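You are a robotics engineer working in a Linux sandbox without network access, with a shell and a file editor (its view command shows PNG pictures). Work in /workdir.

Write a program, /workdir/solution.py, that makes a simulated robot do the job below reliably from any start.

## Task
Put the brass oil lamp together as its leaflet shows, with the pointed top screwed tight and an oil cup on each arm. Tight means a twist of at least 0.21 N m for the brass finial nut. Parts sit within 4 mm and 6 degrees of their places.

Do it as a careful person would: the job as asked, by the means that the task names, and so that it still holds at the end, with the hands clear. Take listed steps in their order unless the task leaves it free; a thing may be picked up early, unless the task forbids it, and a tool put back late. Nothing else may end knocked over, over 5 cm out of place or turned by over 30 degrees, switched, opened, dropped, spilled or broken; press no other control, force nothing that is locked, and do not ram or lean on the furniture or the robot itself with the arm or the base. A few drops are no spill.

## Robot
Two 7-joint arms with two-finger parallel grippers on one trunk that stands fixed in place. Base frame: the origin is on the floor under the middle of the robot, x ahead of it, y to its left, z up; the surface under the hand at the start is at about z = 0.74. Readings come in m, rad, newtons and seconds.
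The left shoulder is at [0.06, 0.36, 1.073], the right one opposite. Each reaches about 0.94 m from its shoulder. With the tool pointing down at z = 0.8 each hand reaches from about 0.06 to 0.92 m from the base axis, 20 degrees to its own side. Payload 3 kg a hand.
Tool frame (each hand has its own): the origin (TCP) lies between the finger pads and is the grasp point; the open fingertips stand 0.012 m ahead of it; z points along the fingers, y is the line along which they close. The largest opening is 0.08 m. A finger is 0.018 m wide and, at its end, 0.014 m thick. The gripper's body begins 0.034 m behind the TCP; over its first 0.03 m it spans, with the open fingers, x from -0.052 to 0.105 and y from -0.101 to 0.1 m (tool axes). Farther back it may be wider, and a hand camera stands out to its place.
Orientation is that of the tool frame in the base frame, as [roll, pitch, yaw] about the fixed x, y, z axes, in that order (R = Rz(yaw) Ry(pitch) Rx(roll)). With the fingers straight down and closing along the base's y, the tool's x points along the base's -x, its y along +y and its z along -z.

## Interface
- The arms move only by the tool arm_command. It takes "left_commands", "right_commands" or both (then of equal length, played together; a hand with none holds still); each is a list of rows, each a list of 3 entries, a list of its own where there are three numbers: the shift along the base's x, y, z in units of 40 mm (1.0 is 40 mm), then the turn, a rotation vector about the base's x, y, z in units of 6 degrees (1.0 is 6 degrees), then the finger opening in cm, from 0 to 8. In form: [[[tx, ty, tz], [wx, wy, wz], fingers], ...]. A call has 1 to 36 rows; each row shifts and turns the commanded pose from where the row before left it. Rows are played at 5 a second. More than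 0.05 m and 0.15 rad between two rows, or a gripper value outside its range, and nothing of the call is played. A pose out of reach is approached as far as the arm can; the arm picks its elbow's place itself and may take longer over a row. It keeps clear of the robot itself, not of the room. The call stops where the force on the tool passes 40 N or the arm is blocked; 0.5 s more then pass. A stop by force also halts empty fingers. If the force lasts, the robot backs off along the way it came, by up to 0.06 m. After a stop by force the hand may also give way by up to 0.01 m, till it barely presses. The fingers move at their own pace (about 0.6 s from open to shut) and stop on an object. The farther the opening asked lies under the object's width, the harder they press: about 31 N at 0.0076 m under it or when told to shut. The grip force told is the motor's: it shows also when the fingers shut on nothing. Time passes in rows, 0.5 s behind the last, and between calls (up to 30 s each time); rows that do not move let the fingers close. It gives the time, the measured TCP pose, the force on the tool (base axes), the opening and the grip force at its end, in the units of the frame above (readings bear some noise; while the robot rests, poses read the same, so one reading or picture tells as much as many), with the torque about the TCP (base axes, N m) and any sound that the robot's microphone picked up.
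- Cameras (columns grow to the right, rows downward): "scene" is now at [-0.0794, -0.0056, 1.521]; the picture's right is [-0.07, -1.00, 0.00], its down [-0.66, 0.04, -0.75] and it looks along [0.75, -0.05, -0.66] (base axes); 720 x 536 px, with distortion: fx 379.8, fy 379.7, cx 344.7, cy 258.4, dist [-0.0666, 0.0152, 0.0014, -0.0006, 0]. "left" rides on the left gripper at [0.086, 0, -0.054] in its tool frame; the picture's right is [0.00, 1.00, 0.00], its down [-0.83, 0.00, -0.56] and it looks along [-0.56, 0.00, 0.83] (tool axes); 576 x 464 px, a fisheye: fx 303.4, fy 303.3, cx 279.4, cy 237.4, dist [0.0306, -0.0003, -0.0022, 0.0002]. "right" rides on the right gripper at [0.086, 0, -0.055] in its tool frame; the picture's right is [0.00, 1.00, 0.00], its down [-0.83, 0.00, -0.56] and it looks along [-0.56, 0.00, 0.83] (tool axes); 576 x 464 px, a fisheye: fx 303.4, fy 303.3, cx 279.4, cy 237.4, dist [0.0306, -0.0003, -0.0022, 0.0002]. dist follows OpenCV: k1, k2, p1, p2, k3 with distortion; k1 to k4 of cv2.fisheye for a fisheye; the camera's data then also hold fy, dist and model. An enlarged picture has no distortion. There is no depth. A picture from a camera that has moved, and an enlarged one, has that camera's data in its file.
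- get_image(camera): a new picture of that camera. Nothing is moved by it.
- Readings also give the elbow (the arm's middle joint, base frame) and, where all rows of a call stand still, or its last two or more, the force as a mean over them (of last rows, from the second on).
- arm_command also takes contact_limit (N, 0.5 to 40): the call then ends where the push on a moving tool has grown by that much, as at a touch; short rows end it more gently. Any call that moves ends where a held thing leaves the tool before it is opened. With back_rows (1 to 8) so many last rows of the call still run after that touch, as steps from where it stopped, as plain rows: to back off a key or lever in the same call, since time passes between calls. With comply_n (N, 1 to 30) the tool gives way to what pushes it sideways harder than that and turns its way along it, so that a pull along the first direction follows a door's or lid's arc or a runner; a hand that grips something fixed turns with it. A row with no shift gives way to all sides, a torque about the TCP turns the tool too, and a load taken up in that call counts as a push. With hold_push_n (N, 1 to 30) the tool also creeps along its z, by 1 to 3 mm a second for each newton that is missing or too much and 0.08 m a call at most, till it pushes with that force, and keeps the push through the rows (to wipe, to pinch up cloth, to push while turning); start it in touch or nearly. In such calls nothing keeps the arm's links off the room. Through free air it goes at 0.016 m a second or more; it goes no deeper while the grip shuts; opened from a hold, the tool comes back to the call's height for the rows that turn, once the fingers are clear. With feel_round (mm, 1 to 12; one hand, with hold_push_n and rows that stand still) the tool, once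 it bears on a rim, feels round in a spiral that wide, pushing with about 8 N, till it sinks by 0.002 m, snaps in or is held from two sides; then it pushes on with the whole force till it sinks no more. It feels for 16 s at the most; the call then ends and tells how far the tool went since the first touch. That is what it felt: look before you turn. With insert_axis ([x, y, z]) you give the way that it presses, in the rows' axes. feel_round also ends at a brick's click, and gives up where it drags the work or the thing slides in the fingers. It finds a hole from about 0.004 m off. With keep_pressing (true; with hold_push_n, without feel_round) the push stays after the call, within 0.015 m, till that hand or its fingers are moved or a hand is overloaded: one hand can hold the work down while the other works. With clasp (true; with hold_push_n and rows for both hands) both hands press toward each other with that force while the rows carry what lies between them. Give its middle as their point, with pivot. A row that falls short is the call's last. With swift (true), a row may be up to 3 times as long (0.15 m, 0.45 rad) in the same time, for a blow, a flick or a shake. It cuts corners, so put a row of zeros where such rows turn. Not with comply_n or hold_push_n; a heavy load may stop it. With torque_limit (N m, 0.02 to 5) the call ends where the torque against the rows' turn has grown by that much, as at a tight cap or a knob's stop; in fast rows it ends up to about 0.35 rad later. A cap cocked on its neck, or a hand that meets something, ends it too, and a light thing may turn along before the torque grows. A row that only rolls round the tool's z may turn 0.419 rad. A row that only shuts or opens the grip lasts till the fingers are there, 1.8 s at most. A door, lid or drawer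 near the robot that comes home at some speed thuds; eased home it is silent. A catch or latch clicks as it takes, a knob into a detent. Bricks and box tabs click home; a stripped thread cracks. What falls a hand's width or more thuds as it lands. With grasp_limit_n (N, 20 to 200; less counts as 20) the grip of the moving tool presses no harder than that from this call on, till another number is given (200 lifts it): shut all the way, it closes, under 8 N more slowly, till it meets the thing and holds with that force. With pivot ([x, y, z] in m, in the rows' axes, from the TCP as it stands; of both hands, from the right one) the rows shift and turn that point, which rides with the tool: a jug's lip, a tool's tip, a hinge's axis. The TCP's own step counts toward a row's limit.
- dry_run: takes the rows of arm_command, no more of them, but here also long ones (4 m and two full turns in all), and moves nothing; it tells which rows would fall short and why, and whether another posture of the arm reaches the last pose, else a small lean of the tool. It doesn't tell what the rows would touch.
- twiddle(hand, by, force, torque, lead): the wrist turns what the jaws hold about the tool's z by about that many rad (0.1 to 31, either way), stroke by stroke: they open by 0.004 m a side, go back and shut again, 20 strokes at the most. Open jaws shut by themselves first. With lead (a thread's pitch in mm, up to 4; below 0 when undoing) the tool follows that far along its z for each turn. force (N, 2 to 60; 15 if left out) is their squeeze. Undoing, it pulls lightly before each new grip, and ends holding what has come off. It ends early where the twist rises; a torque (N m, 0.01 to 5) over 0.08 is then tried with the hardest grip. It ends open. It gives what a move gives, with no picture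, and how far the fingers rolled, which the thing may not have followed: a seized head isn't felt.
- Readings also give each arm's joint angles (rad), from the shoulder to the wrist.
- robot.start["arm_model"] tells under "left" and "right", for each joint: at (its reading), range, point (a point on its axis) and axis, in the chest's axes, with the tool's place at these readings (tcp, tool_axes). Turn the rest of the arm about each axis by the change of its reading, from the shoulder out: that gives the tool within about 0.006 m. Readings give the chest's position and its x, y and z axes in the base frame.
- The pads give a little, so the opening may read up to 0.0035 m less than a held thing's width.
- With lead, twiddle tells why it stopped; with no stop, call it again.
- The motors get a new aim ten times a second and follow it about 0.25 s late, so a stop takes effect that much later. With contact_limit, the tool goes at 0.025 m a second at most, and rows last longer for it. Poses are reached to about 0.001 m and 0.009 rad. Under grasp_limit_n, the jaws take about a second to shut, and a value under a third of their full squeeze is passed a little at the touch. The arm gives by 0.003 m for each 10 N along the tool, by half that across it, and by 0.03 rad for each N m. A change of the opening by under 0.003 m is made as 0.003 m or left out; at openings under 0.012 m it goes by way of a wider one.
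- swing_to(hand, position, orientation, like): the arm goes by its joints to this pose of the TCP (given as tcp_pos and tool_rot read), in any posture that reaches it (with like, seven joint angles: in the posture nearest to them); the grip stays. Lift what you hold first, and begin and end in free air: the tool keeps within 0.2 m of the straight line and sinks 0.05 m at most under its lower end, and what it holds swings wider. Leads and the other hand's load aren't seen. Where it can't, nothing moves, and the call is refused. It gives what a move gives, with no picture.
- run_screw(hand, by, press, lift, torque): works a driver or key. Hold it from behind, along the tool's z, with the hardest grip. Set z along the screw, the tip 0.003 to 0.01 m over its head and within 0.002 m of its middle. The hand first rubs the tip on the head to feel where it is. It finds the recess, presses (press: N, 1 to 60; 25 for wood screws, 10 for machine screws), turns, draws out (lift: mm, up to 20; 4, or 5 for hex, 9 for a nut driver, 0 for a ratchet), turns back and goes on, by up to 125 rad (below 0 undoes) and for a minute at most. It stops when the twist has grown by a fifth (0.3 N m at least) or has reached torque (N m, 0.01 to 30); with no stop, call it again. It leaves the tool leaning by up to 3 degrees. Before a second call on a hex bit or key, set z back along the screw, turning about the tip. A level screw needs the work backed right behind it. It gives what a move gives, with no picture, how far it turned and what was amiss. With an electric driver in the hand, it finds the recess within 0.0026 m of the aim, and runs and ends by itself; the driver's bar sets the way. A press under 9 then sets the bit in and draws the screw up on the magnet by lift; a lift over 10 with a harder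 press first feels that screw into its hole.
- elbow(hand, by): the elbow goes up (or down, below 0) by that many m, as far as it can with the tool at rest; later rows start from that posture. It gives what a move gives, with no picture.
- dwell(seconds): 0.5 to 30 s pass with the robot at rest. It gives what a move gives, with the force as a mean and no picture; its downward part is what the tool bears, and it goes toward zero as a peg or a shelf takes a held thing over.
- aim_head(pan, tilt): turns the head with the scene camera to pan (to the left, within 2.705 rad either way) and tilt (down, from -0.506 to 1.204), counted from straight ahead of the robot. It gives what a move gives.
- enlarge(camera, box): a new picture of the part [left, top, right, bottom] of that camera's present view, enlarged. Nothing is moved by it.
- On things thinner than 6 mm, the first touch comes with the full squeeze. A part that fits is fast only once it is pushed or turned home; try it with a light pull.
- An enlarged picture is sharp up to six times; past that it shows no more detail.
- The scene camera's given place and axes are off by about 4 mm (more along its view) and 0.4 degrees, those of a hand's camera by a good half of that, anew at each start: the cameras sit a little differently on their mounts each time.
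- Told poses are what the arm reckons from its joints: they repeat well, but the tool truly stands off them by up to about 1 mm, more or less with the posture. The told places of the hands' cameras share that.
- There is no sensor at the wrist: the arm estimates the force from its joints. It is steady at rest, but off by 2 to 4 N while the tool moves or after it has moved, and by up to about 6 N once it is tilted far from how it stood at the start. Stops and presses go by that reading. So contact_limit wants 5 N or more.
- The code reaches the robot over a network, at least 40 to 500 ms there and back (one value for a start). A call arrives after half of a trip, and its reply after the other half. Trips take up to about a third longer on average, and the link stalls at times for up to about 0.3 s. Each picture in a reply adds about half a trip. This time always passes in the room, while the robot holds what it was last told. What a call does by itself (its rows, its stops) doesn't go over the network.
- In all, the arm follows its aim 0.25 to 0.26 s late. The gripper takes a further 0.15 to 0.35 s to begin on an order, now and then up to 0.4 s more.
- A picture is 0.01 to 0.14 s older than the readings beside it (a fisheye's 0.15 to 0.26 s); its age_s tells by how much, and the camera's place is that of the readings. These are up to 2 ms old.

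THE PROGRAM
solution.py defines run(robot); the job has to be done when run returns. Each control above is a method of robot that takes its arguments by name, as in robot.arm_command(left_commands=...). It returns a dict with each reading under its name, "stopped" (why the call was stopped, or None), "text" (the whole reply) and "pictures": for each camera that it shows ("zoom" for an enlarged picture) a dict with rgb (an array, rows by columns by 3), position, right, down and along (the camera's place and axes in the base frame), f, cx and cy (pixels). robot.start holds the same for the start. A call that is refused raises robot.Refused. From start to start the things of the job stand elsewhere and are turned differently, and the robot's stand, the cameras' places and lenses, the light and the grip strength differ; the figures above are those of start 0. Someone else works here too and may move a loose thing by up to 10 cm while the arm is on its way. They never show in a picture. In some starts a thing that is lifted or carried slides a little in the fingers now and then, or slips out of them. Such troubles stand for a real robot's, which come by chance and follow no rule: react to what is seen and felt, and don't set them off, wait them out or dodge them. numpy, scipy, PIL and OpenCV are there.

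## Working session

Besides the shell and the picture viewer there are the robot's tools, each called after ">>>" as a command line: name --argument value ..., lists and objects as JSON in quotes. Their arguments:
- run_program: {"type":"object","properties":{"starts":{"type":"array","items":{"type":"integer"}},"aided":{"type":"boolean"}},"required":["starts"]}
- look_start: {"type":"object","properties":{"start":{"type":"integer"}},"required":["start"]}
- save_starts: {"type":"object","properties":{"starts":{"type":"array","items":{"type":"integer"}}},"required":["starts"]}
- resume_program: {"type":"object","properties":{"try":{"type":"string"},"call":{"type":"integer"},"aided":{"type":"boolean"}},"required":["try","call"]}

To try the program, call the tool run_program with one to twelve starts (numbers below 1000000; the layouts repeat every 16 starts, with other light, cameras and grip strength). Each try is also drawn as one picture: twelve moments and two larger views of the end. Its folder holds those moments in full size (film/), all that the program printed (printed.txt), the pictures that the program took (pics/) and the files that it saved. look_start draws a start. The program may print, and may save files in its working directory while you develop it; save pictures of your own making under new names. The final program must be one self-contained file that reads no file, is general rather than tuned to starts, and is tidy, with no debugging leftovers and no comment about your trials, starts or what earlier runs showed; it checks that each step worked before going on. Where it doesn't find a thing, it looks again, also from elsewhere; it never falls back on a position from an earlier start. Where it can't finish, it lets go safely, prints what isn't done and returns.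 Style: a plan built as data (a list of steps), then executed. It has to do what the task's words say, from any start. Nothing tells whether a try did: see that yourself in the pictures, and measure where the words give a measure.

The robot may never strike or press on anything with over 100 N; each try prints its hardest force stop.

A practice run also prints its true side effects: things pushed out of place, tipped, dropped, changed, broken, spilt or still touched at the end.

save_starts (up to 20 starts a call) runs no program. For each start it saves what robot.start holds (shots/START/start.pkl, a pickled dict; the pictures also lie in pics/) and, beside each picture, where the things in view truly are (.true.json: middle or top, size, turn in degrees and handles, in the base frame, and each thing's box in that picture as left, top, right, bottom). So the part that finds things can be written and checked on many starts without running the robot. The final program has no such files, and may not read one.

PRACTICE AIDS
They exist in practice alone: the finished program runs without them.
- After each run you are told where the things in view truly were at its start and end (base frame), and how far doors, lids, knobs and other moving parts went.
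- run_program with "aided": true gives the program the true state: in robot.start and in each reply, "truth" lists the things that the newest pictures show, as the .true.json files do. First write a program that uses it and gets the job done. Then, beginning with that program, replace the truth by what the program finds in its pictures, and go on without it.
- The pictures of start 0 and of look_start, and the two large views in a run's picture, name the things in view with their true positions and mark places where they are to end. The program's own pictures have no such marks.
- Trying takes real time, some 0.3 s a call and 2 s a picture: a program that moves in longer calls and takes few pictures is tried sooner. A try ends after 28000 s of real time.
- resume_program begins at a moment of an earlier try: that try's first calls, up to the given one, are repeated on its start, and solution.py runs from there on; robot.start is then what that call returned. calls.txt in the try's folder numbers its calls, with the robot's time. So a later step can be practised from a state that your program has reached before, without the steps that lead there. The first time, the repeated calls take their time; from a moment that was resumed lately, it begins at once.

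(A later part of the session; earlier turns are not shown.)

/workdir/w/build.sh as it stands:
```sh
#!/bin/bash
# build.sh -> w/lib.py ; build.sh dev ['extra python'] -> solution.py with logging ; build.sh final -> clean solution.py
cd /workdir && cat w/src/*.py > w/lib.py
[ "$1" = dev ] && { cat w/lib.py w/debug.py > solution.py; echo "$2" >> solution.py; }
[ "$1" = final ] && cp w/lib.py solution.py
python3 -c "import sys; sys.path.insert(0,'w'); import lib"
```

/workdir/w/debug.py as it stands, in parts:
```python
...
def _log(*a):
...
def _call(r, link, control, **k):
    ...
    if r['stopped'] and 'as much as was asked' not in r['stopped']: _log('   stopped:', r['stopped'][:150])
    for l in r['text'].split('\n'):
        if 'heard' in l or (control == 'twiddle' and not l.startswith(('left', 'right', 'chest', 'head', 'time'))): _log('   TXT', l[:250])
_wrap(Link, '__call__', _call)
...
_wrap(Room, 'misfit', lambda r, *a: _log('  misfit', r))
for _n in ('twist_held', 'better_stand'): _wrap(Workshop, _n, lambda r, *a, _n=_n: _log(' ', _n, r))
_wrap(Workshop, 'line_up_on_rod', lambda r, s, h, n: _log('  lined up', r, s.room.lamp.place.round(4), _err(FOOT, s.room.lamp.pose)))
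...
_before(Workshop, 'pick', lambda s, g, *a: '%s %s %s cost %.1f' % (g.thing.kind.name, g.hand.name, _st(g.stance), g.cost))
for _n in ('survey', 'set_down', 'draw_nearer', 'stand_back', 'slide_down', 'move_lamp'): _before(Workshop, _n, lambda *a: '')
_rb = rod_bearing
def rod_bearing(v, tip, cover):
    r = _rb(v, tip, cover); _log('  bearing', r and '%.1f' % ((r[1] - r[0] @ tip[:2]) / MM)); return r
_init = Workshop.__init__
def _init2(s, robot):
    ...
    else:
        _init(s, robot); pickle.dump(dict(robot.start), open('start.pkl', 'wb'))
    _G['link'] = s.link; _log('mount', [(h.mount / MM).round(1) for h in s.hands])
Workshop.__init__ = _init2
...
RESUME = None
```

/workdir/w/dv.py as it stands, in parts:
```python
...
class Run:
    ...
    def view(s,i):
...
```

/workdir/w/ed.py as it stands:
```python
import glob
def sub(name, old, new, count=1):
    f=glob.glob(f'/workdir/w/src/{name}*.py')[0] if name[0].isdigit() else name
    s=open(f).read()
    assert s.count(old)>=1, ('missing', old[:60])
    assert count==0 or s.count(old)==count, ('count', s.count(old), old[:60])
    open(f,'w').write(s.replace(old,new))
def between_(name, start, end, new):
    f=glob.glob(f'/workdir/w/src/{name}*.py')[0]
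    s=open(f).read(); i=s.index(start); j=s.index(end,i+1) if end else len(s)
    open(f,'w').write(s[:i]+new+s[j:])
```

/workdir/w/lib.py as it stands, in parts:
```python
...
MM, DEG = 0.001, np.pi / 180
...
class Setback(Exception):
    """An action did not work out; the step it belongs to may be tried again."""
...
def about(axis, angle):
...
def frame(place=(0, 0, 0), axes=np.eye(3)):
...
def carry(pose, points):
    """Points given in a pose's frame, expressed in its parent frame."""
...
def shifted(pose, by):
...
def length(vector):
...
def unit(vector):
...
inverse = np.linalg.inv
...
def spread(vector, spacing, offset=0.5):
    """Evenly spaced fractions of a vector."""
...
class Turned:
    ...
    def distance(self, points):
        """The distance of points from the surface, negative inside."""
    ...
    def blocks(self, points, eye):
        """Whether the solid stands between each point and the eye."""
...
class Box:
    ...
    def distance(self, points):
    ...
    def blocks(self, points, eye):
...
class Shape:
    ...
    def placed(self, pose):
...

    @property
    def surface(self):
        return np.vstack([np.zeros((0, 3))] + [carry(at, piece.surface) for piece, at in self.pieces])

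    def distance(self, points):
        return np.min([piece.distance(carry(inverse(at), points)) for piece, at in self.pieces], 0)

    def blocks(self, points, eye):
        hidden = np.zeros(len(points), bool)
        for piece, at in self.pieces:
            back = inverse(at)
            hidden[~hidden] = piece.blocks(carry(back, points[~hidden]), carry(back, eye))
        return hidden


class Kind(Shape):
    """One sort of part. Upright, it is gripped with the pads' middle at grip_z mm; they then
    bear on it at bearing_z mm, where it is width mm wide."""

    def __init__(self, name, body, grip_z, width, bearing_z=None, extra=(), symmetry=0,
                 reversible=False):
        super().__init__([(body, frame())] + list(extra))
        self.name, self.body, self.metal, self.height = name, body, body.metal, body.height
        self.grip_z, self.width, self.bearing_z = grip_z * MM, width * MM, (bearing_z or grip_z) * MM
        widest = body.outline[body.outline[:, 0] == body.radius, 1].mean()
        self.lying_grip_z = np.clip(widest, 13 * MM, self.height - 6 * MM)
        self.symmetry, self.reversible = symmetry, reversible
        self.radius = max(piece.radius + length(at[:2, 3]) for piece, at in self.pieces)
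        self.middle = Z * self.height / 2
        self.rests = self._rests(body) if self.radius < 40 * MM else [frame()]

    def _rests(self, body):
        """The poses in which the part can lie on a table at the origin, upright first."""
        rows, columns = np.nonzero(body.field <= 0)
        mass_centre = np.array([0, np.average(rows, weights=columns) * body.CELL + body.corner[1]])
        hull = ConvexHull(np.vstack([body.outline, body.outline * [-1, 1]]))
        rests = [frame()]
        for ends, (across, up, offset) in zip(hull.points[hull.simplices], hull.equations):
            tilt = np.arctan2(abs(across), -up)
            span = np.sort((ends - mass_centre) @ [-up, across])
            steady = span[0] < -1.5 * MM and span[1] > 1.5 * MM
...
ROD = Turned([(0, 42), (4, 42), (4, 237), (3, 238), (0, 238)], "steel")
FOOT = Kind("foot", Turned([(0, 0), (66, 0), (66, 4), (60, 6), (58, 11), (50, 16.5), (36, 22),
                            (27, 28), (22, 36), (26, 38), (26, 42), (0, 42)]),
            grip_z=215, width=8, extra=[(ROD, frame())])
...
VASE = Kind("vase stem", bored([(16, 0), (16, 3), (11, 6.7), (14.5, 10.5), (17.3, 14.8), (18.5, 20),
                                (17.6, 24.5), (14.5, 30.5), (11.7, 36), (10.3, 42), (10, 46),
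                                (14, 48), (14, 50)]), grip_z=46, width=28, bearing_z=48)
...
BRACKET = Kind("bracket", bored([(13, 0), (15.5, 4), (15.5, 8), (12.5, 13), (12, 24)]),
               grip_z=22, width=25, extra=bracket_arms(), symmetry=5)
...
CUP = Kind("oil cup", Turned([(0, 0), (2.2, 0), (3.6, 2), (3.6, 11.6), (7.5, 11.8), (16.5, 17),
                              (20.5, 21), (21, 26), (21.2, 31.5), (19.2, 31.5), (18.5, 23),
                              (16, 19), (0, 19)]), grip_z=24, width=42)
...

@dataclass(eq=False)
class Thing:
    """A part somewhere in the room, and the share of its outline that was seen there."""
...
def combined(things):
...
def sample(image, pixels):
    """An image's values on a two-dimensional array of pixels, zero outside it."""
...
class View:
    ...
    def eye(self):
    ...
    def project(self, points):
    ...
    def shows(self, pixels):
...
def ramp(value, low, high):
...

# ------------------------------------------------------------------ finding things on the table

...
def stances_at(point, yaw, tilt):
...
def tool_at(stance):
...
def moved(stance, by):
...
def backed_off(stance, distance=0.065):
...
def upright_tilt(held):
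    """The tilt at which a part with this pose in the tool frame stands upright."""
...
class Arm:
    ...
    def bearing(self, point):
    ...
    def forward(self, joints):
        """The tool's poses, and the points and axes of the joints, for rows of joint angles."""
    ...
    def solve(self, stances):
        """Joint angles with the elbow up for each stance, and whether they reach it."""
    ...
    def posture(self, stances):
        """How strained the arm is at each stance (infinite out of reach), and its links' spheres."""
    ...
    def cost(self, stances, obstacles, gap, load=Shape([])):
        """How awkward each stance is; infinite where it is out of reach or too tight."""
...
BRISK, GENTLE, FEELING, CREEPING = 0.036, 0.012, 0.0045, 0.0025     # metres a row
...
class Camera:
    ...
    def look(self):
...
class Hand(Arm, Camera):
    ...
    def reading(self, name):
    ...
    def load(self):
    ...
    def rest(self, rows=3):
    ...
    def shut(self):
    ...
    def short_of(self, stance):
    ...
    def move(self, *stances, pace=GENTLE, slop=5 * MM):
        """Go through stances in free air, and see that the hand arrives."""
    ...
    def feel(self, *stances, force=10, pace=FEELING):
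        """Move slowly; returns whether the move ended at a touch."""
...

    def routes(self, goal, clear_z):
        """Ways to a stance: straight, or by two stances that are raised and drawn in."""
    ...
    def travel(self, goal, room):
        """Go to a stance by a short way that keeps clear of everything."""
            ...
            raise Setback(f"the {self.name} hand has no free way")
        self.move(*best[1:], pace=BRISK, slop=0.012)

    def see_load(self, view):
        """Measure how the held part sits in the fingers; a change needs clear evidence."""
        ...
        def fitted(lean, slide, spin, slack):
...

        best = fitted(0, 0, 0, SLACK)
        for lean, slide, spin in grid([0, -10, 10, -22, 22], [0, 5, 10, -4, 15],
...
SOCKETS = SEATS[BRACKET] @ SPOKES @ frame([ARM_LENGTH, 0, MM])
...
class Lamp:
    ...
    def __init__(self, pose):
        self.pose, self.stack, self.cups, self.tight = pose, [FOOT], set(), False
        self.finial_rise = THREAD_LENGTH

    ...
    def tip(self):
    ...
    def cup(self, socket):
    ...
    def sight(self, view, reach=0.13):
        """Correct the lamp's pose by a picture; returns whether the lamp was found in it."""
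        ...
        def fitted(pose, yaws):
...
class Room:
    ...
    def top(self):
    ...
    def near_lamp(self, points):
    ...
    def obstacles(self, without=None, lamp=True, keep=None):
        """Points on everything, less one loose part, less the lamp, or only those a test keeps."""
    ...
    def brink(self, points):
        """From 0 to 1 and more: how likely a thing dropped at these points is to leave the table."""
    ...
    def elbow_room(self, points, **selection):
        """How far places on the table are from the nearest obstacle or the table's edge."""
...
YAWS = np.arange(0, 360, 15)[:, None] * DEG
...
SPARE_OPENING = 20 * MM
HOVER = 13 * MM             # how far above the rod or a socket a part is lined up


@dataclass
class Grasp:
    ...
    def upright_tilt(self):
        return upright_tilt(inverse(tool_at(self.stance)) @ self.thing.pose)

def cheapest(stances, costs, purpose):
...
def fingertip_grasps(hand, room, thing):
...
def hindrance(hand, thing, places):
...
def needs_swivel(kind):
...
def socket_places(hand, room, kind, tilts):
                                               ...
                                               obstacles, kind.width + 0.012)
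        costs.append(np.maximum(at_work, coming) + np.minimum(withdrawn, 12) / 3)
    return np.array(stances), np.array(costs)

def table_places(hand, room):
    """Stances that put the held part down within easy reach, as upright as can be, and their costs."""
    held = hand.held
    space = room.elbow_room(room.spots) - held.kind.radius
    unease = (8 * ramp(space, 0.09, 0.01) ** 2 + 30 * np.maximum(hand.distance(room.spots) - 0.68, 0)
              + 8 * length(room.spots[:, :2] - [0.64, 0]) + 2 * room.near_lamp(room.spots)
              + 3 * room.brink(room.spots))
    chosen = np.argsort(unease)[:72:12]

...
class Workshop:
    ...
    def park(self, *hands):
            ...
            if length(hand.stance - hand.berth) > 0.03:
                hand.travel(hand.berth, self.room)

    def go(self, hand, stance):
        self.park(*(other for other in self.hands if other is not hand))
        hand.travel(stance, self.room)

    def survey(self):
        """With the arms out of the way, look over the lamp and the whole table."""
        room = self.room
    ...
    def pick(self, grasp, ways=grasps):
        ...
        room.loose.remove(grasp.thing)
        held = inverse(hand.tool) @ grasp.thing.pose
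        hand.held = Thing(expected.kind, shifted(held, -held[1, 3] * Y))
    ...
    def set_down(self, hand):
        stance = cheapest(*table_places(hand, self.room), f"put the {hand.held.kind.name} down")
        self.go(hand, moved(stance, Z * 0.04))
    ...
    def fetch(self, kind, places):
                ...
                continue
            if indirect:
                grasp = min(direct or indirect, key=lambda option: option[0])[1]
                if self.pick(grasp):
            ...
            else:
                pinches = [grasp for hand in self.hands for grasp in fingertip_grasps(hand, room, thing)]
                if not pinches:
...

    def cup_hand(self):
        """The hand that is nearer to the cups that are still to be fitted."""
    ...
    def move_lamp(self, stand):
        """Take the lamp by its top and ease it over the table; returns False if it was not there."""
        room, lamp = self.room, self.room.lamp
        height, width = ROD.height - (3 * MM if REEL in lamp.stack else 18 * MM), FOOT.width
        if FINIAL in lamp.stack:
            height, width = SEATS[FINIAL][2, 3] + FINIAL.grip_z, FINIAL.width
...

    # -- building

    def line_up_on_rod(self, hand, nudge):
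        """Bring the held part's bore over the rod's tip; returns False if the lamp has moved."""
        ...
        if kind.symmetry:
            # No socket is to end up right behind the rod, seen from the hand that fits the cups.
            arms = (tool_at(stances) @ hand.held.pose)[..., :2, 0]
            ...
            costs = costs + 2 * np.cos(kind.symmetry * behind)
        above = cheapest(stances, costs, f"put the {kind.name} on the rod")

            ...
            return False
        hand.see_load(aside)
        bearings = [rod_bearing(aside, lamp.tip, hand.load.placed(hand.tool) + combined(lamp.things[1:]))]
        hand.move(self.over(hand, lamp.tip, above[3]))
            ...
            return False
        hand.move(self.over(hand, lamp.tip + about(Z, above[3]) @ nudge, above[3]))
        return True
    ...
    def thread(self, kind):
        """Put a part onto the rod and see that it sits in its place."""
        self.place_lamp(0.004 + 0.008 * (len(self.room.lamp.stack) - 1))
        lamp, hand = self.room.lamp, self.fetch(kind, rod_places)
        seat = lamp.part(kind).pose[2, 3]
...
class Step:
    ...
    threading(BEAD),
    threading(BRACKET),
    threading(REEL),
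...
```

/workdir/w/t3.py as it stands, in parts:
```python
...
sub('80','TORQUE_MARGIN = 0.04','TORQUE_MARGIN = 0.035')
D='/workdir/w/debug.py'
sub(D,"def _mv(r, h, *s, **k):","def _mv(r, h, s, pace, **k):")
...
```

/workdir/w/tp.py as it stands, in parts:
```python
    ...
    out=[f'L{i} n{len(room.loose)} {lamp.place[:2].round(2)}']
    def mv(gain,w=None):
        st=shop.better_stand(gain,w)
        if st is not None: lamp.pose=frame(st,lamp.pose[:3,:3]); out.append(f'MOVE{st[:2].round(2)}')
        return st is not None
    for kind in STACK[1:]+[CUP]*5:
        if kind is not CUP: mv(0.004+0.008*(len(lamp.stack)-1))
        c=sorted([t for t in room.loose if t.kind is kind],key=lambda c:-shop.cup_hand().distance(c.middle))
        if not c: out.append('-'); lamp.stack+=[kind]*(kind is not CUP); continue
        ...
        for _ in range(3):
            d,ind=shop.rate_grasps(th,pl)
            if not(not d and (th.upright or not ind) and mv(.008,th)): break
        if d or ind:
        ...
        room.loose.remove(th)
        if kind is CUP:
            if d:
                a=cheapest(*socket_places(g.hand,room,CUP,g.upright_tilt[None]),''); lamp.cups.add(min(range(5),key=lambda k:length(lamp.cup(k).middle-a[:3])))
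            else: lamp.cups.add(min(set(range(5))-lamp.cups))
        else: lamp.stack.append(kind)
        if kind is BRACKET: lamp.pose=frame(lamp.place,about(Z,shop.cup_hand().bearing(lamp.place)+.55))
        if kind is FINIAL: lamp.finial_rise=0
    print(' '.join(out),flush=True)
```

```bash
cd /workdir/w && python3 - <<'E'
from ed import *
sub('50','fitted(0, 0, 0, SLACK)','fitted(0, 0, 0, (0.4, 1, 1, 0.13, 0.4))')
# posture
sub('50','''    def routes(self, goal, clear_z):''','''    @property
    def twist(self):
        """How far the upper arm has drifted round from its usual posture."""
        return abs(self.reading("joint angles")[2] - self.solve(self.stance[None])[0][0, 2])

    def untwist(self):
        """Take the usual posture again; the hand needs free air all round for this."""
        if self.twist > 0.15:
            self.link("swing_to", hand=self.name, position=self.reading("tcp_pos").tolist(),
                      orientation=self.reading("tool_rot").tolist(),
                      like=self.solve(self.stance[None])[0][0].tolist())

    def raise_elbow(self):
        """Bring a sagging elbow back up to where the arm's model has it."""
        usual = self.forward(self.solve(self.stance[None])[0])[1][0, 3]
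        drift = usual - self.reading("elbow")
        if length(drift) > 0.04 and drift[2] > 4 * MM:
            self.link("elbow", hand=self.name, by=float(drift[2]) + 0.01)

    def routes(self, goal, clear_z):''')
sub('50','''        self.move(*best[1:], pace=BRISK, slop=0.012)
''','''        self.raise_elbow()
        self.move(*best[1:], pace=BRISK, slop=0.012)
        self.raise_elbow()
''')
sub('80','''                hand.travel(hand.berth, self.room)

    def go(self, hand, stance):
        self.park(*(other for other in self.hands if other is not hand))
''','''                hand.travel(hand.berth, self.room)
            hand.untwist()

    def go(self, hand, stance):
        self.park(*(other for other in self.hands if other is not hand))
        if hand.twist > 90 * DEG and not hand.held:
            self.park(hand)
''')
# rod bearing
between_('30','def rod_bearing','# ------------------------------------------------------------------ finding','''def rod_offset(view, tip, across, cover):
    """How far the rod stands off its supposed place across the line of sight; None if unseen."""
    axis = tip - spread(Z * 0.09, 2 * MM, 2)
    for side in (-1, 1):
        flank = axis + side * 1.5 * ROD.radius * across
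        axis = axis[view.shows(view.project(flank)) & ~(cover + view.cover).blocks(flank, view.eye)]
    if len(axis) < 8:
        return None
    offsets = np.arange(-110, 111) * 0.1 * MM
    colours = sample(view.rgb, view.project(axis[:, None] + offsets[:, None] * across))
    change = length(colours[:, 8:] - colours[:, :-8]) / (colours.mean((1, 2))[:, None] + 0.1)
    edge, width = np.sqrt(change).mean(0), round(2 * ROD.radius / (0.1 * MM))
    best = np.argmax(edge[width:] * edge[:-width])
    offset, contrast = offsets[best + 4 + width // 2], np.sqrt(edge[best] * edge[best + width])
    return offset if contrast > 1.3 * np.median(edge) and abs(offset) < 2.4 * MM else None


''')
between_('80','''        hand.see_load(aside)
''','''        hand.move(self.over(hand, lamp.tip + about(Z''','''        first = self.rod_bearing(hand, aside)
        hand.move(self.over(hand, lamp.tip, above[3]))
        hand.rest(1)
        second = self.rod_bearing(hand, hand.look())
        if not (first and second):
            return False
        across, coordinates = map(np.array, zip(first, second))
        shift = np.linalg.solve(across.T @ across + 0.04 * np.eye(3),
                                across.T @ (coordinates - across @ lamp.tip))
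        lamp.pose = shifted(lamp.pose, shift)
''')
sub('80','''    def line_up_on_rod(self''','''    def rod_bearing(self, hand, view):
        """The level direction across the line of sight and the rod's coordinate along it, if seen."""
        lamp = self.room.lamp
        hand.see_load(view)
        across = unit(np.cross(Z, lamp.tip - view.eye))
        offset = rod_offset(view, lamp.tip, across, hand.load.placed(hand.tool) + combined(lamp.things[1:]))
        if offset is not None or lamp.sight(view, reach=0.01):
            return across, across @ lamp.tip + (offset or 0)
        return None

    def line_up_on_rod(self''')
between_('80','''            # No socket is to end up right behind''','''        above = cheapest(stances, costs, f"put the {kind.name} on the rod")''','''            # The bracket is turned so that even its farthest socket is well within reach.
            turns = (tool_at(stances) @ hand.held.pose)[..., :3, :3]
            sockets = carry(frame(lamp.place, turns), SOCKETS[:, :3, 3])
            costs = costs + 300 * self.stretch(sockets).max(-1)
''')
# reversible parts
sub('70','''@dataclass
class Grasp:''','''def in_hand(thing, tool):
    """A part's pose in the tool frame; of two like ends, the one toward the hand counts as its top."""
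    pose = inverse(tool) @ thing.pose
    upended = pose @ frame(Z * thing.kind.height, about(X, np.pi))
    return upended if thing.kind.reversible and pose[2, 2] > 0 else pose


@dataclass
class Grasp:''')
sub('70','upright_tilt(inverse(tool_at(self.stance)) @ self.thing.pose)','upright_tilt(in_hand(self.thing, tool_at(self.stance)))')
sub('80','held = inverse(hand.tool) @ grasp.thing.pose','held = in_hand(grasp.thing, hand.tool)')
# sockets
sub('70','''        costs.append(np.maximum(at_work, coming) + np.minimum(withdrawn, 12) / 3)''','''        # Far sockets come first, as cups beside them would leave the hand no room to lean.
        can_wait = 8 * ramp(hand.distance(seat), 0.79, 0.77)
        costs.append(np.maximum(at_work, coming) + np.minimum(withdrawn, 12) / 3 + can_wait)''')
sub('70','''def table_places(hand, room):
    """Stances that put the held part down within easy reach, as upright as can be, and their costs."""''','''def lamp_grips(hand, room, shift):
    """Side stances in which a hand can draw the lamp over the table, and their costs."""
    stances = stances_at(room.lamp.place + Z * WAIST, YAWS, np.array([60, 66, 72, -72]) * DEG)
    ends = moved(stances, shift)
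    taking = hand.cost([stances, backed_off(stances)], room.obstacles(), WAIST_OPENING)
    drawing = hand.cost([moved(stances, shift / 2), ends, backed_off(ends)],
                        room.obstacles(lamp=False), WAIST_OPENING)
    return stances, taking.max(0) + drawing.max(0)


def table_places(hand, room, taker):
    """Stances that put the held part down for a taker, as upright as can be, and their costs."""''')
sub('70','''30 * np.maximum(hand.distance(room.spots) - 0.68, 0)
              + 8 * length(room.spots[:, :2] - [0.64, 0]) + 2 * room.near_lamp(room.spots)
''','''30 * np.maximum(hand.distance(room.spots) - 0.68, 0)
              + 80 * np.maximum(taker.distance(room.spots) - 0.74, 0)
              + 8 * length(room.spots[:, :2] - [0.64, 0]) + 2 * room.near_lamp(room.spots)
''')
sub('70','''HOVER = 13 * MM             # how far above the rod or a socket a part is lined up
''','''HOVER = 13 * MM             # how far above the rod or a socket a part is lined up
WAIST = 114 * MM            # drawn at this height, the lamp slides and does not tip
WAIST_OPENING = 65 * MM
''')
sub('80','''        stance = cheapest(*table_places(hand, self.room), f"put the {hand.held.kind.name} down")''','''        own_job = hand.held.kind is not CUP and hand.distance(self.room.lamp.place) < 0.86
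        stance = cheapest(*table_places(hand, self.room, hand if own_job else self.lamp_hand),
                          f"put the {hand.held.kind.name} down")''')
between_('80','''            if kind is CUP:
                return sorted(things''','''            if indirect:
                grasp = min''','''            if kind is CUP:
                return sorted(things, key=lambda cup: -self.lamp_hand.distance(cup.middle))
            return sorted(things, key=lambda thing: -thing.support)[:1]

        for _ in range(8):
            things, direct, indirect = self.search(lying_about, kind.name), [], []
            for thing in things:
                if not direct:
                    direct, more = self.rate_grasps(thing, places)
                    indirect = indirect or more
            if not direct and (things[0].upright or not indirect) and self.place_lamp(things[0]):
                continue
''')
sub('80','''[grasp for hand in self.hands for grasp in fingertip_grasps(hand, room, thing)]''','''[grasp for hand in self.hands for thing in things
                           for grasp in fingertip_grasps(hand, room, thing)]''')
between_('80','''    def cup_hand(self):''','''    # -- building''','''    @property
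    def lamp_hand(self):
        return min(self.hands, key=lambda hand: hand.distance(self.room.lamp.place))

    def stretch(self, places):
        """How far the nearer hand has to reach to places; the one beside the cups is preferred."""
        cups = [thing.middle for thing in self.room.loose if thing.kind is CUP] or [self.room.lamp.place]
        beside, other = sorted(self.hands, key=lambda hand: hand.distance(np.mean(cups, 0)))
        return np.minimum(beside.distance(places), other.distance(places) + 0.015)

    def awkwardness(self, places, wanted):
        """By how much a lamp at these places is too far off, or in the way, for the work left."""
        stretch = self.stretch(places)
        total = (0.7 * np.maximum(stretch - 0.7, 0) + 2 * np.maximum(stretch - 0.73, 0)
                 + sum(np.maximum(hand.distance(places) - 0.81, 0) for hand in self.hands)
                 + 0.03 * self.room.brink(places))
        for thing in self.room.loose:
            weight = 3 if thing is wanted else 0.15 if needs_swivel(thing.kind) else 0.6
            total += weight * np.min([hindrance(hand, thing, places) for hand in self.hands], 0)
        return total

    def better_stands(self, wanted):
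        """Some handier places to which the lamp can go in a straight line, the best one first."""
        room, here = self.room, self.room.lamp.place
        spots = room.spots[length(room.spots - here) < 0.2]
        tracks = here + (spots - here) * np.linspace(0, 1, 12)[:, None, None]
        space = room.elbow_room(tracks, lamp=False) - FOOT.radius
        gain = (self.awkwardness(here, wanted) - self.awkwardness(spots, wanted)
                - 0.1 * length(spots - here) - 0.01 * ramp(space[-1], 0.04, 0.01))
        worthwhile = (gain > 0.008) & (space.min(0) > min(0.012, space[0, 0] - MM))
        return spots[worthwhile][np.argsort(-gain[worthwhile])][:24:4]

    def place_lamp(self, wanted=None):
        """Stand the lamp where it is handier, above all for a wanted part; returns whether it moved."""
        room, lamp = self.room, self.room.lamp
        for stand in self.better_stands(wanted) if BRACKET not in lamp.stack else []:
            grips = {hand: lamp_grips(hand, room, stand - lamp.place) for hand in self.hands}
            hand = min(self.hands, key=lambda hand: grips[hand][1].min())
            if np.isfinite(grips[hand][1]).any():
                lamp.settled = self.draw_lamp(hand, cheapest(*grips[hand], "move the lamp"), stand)
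                lamp.settled &= wanted is None
                return True
        lamp.settled |= wanted is None
        return False

    def draw_lamp(self, hand, stance, stand):
        """Take the lamp by its waist and slide it over the table; returns False if it was not there."""
        lamp, hand.opening = self.room.lamp, WAIST_OPENING
        self.go(hand, backed_off(stance))
        if self.look_at_lamp(hand) is None:
            return False
        stance = stances_at(lamp.place + Z * WAIST, *stance[3:])
        hand.feel(stance)
        if hand.short_of(stance) > 5 * MM:
            raise Setback("the fingers met something on their way to the lamp")
        hand.shut()
        if abs(hand.gap - 2 * (VASE if VASE in lamp.stack else ROD).radius) > 6 * MM:
            raise Setback("the fingers did not get hold of the lamp")
        hand.feel(moved(stance, stand - lamp.place), force=20)
        lamp.pose = shifted(lamp.pose, (hand.stance - stance)[:3] * [1, 1, 0])
        self.let_go(hand, WAIST_OPENING - hand.gap)
        self.look_at_lamp(hand)
        return True

''')
sub('80','''        self.place_lamp(0.004 + 0.008 * (len(self.room.lamp.stack) - 1))
''','')
sub('80','''        room, lamp = self.room, self.room.lamp
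        hand = min(self.hands, key=lambda hand: hand.distance(lamp.place))
''','''        lamp, hand = self.room.lamp, self.lamp_hand
''')
sub('60','''        self.pose, self.stack, self.cups, self.tight = pose, [FOOT], set(), False
''','''        self.pose, self.stack, self.cups = pose, [FOOT], set()
        self.settled = self.tight = False
''')
sub('90','''    threading(BRACKET),''','''    Step("draw the lamp within easy reach", Workshop.place_lamp,
         on_lamp(lambda lamp: lamp.settled or BRACKET in lamp.stack)),
    threading(BRACKET),''')
d='/workdir/w/debug.py'
sub(d,"'better_stand')","'better_stands')"); sub(d,"_log(' ', _n, r))","_log(' ', _n, str(r).replace('\\n', '')))"); sub(d,"'move_lamp'","'draw_lamp'")
sub(d,'''_rb = rod_bearing
def rod_bearing(v, tip, cover):
    r = _rb(v, tip, cover); _log('  bearing', r and '%.1f' % ((r[1] - r[0] @ tip[:2]) / MM)); return r''','''_rb = rod_offset
def rod_offset(*a):
    r = _rb(*a); _log('  bearing', r and '%.1f' % (r / MM)); return r''')
sub(d,"    for l in r['text']","    if control in ('elbow', 'swing_to'): _log('  ', control.upper(), k['hand'], k.get('by', ''), np.round(link.readings[k['hand'] + '_joint angles'], 1))\n    for l in r['text']")
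sub(d,"if 'heard' in l or","if 'heard' in l or 'out of reach' in l or")
sub(d,"_G['link'] = s.link;","_G['link'] = s.link; [setattr(h, 'opening', h.gap) for h in s.hands if RESUME];")
t='/workdir/w/tp.py'
sub(t,'''    def mv(gain,w=None):
        st=shop.better_stand(gain,w)
        if st is not None: lamp.pose=frame(st,lamp.pose[:3,:3]); out.append(f'MOVE{st[:2].round(2)}')
        return st is not None
''','''    def draw(hand,stance,st):
        lamp.pose=frame(st,lamp.pose[:3,:3]); out.append(f'MOVE{st[:2].round(2)}{hand.name[0]}{stance[4]/DEG:.0f}'); return True
    shop.draw_lamp=draw
''')
sub(t,"        if kind is not CUP: mv(0.004+0.008*(len(lamp.stack)-1))\n","        if kind is BRACKET: shop.place_lamp(); out.append('d=%.3f/%.3f'%tuple(h.distance(lamp.place) for h in shop.hands))\n")
sub(t,"shop.cup_hand().distance","shop.lamp_hand.distance")
sub(t,"            d,ind=shop.rate_grasps(th,pl)\n","            for th in c+c[:1]:\n                d,ind=shop.rate_grasps(th,pl)\n                if d or len(c)==1: break\n")
sub(t,"mv(.008,th)","shop.place_lamp(th)")
sub(t,"lamp.pose=frame(lamp.place,about(Z,shop.cup_hand().bearing(lamp.place)+.55))","lamp.pose=min(frame(lamp.place,about(Z,np.arange(3,72,12)*DEG)),key=lambda p:shop.stretch(carry(p,SOCKETS[:,:3,3])).max())")
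E
./build.sh; cat > tpall.sh <<'E'
cd /workdir/w; python3 tp.py 0 1 2 3 4 5 6 7 > /tmp/a.txt 2>&1 &  python3 tp.py 8 9 10 11 12 13 14 15 > /tmp/b.txt 2>&1; wait; cat /tmp/a.txt /tmp/b.txt | sed 's/  */ /g; s/\[ /[/g; s/0\././g'
E
bash tpall.sh
```

```text
L0 n12 [.76 -.04] coll:r32/3 dish:l32/1 stem:r32/1 bead:l32/1 MOVE[.69 .1 ]r60 d=.679/.778 brac:r16/0 stem:r16/0 RE-fini:l33/9 cup:r24/6 cup:r-24/6 cup:r24/9 cup:l16/10 cup:l-16/13
L1 n12 [.76 -.04] coll:r36/2 dish:l32/1 stem:l32/1 bead:l32/2 MOVE[.69 -.05]r66 d=.749/.700 brac:r16/0 RE-stem:l-40/5 RE-fini:l33/9 cup:r24/9 cup:r-24/9 cup:r-24/10 cup:r0/11 cup:r0/12
L2 n12 [.79 -.16] coll:r24/2 dish:r32/1 stem:l36/3 bead:r32/3 MOVE[.71 -.1 ]r-72 d=.798/.702 brac:r32/2 stem:l24/1 RE-fini:l33/6 cup:r24/10 cup:r-16/10 cup:r24/10 cup:r0/11 cup:r0/12
L3 n12 [.79 -.06] coll:r32/2 dish:l32/2 stem:r36/1 bead:l32/1 MOVE[.71 -.09]r66 d=.791/.707 brac:r16/0 stem:r16/0 RE-fini:r-48/6 cup:l24/3 cup:r24/8 cup:l24/11 cup:r24/10 cup:r0/12
L4 n12 [.8 -.07] coll:l36/1 dish:l32/1 stem:l32/1 bead:l32/1 MOVE[.68 -.03]r72 d=.726/.700 brac:r16/0 stem:l16/0 RE-fini:l-48/7 cup:l24/8 cup:r24/9 cup:l0/11 cup:r16/11 cup:r0/11
L5 n12 [.75 -.06] coll:l32/1 dish:l32/1 stem:l32/1 bead:l32/2 MOVE[.73 -.1 ]r72 d=.809/.714 brac:r16/0 stem:r24/1 RE-fini:l-48/6 cup:l24/1 cup:r24/9 cup:r24/10 cup:l24/9 cup:r0/12
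L6 n12 [.75 -.07] coll:l32/1 dish:l32/1 stem:l32/1 bead:l24/3 MOVE[.7 -.08]l66 d=.774/.701 brac:r16/0 stem:l16/0 PINCH-finial cup:r32/8 cup:l24/8 cup:r-24/10 cup:l16/11 cup:r0/12
L7 n12 [.75 .05] coll:l32/2 dish:l32/2 stem:r32/1 bead:r32/1 MOVE[.69 .09]r66 d=.684/.771 brac:r16/0 stem:l16/0 PINCH-finial cup:r-24/6 cup:r24/8 cup:l16/13 cup:r16/11 cup:l0/12
L8 n12 [.78 -.03] coll:l32/1 dish:l32/3 stem:l32/1 bead:r32/1 MOVE[.69 -.06]r66 d=.756/.695 brac:r16/0 stem:l16/0 RE-fini:l3/15 cup:r24/8 cup:l24/9 cup:r-24/10 cup:r-8/11 cup:r0/11
L9 n12 [.75 .01] coll:l32/2 dish:l32/1 stem:r32/1 MOVE[.7 .11]r66 RE-bead:l-40/7 d=.686/.796 brac:r16/0 stem:l16/0 RE-fini:l-48/7 cup:r16/2 cup:r24/9 cup:l16/9 cup:l16/11 cup:l16/13
L10 n12 [.76 -.09] coll:l32/1 dish:l32/1 stem:l32/1 bead:l32/1 MOVE[.7 -.08]l66 d=.774/.701 brac:r16/0 stem:l16/0 RE-fini:l-48/6 cup:r24/8 cup:r-24/9 cup:r-24/10 cup:l16/11 cup:r0/12
L11 n12 [.75 .06] coll:r32/3 dish:l32/4 stem:r32/2 bead:l32/2 MOVE[.71 .19]r72 d=.675/.852 brac:l16/1 stem:l16/0 RE-fini:l-48/6 cup:r24/0 cup:r16/3 cup:l-8/13 cup:l16/12 cup:l-8/11
L12 n12 [.74 -. ] coll:r32/1 dish:l32/4 stem:r32/2 bead:l32/1 MOVE[.7 -. ]r60 d=.734/.734 brac:r16/0 stem:l16/0 RE-fini:l-48/6 cup:r36/13 cup:l24/12 cup:r0/10 cup:l0/9 cup:l24/14
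L13 n12 [.78 -.08] coll:r32/3 dish:l32/1 stem:r32/1 bead:r32/1 MOVE[.69 -.05]r66 d=.749/.700 brac:r16/0 stem:l16/0 RE-fini:l33/6 cup:r24/8 cup:l0/7 cup:l24/9 cup:l24/12 cup:r0/12
L14 n12 [.78 -.11] coll:l32/1 dish:l32/1 stem:l36/1 bead:l32/1 MOVE[.74 .09]l66 d=.730/.812 brac:r16/0 stem:r16/0 RE-fini:l33/7 cup:r16/2 cup:r16/7 cup:l24/10 cup:r16/10 cup:l16/10
L15 n12 [.74 -.07] coll:l32/2 dish:l32/2 stem:l32/1 bead:l32/1 MOVE[.66 -. ]l66 d=.702/.702 brac:r16/0 stem:l16/0 PINCH-finial cup:r24/9 cup:r-16/10 cup:r-8/12 cup:r16/10 cup:r0/12
```

```bash
cd /workdir/w && python3 - <<'E'
from ed import *
sub('70','''        # Far sockets come first, as cups beside them would leave the hand no room to lean.
        can_wait = 8 * ramp(hand.distance(seat), 0.79, 0.77)''','''        # Sockets far from both shoulders come first: cups beside them would leave no room to lean.
        can_wait = 8 * ramp(hand.distance(seat * [[1, 1, 1], [1, -1, 1]]).min(), 0.79, 0.77)''')
sub('80','other.distance(places) + 0.015','other.distance(places) + 0.022')
sub('80','- 0.1 * length(spots - here)','- 0.13 * length(spots - here)')
E
./build.sh dev 'TRIES_PER_STEP=3'
```

```text
(no output)
```

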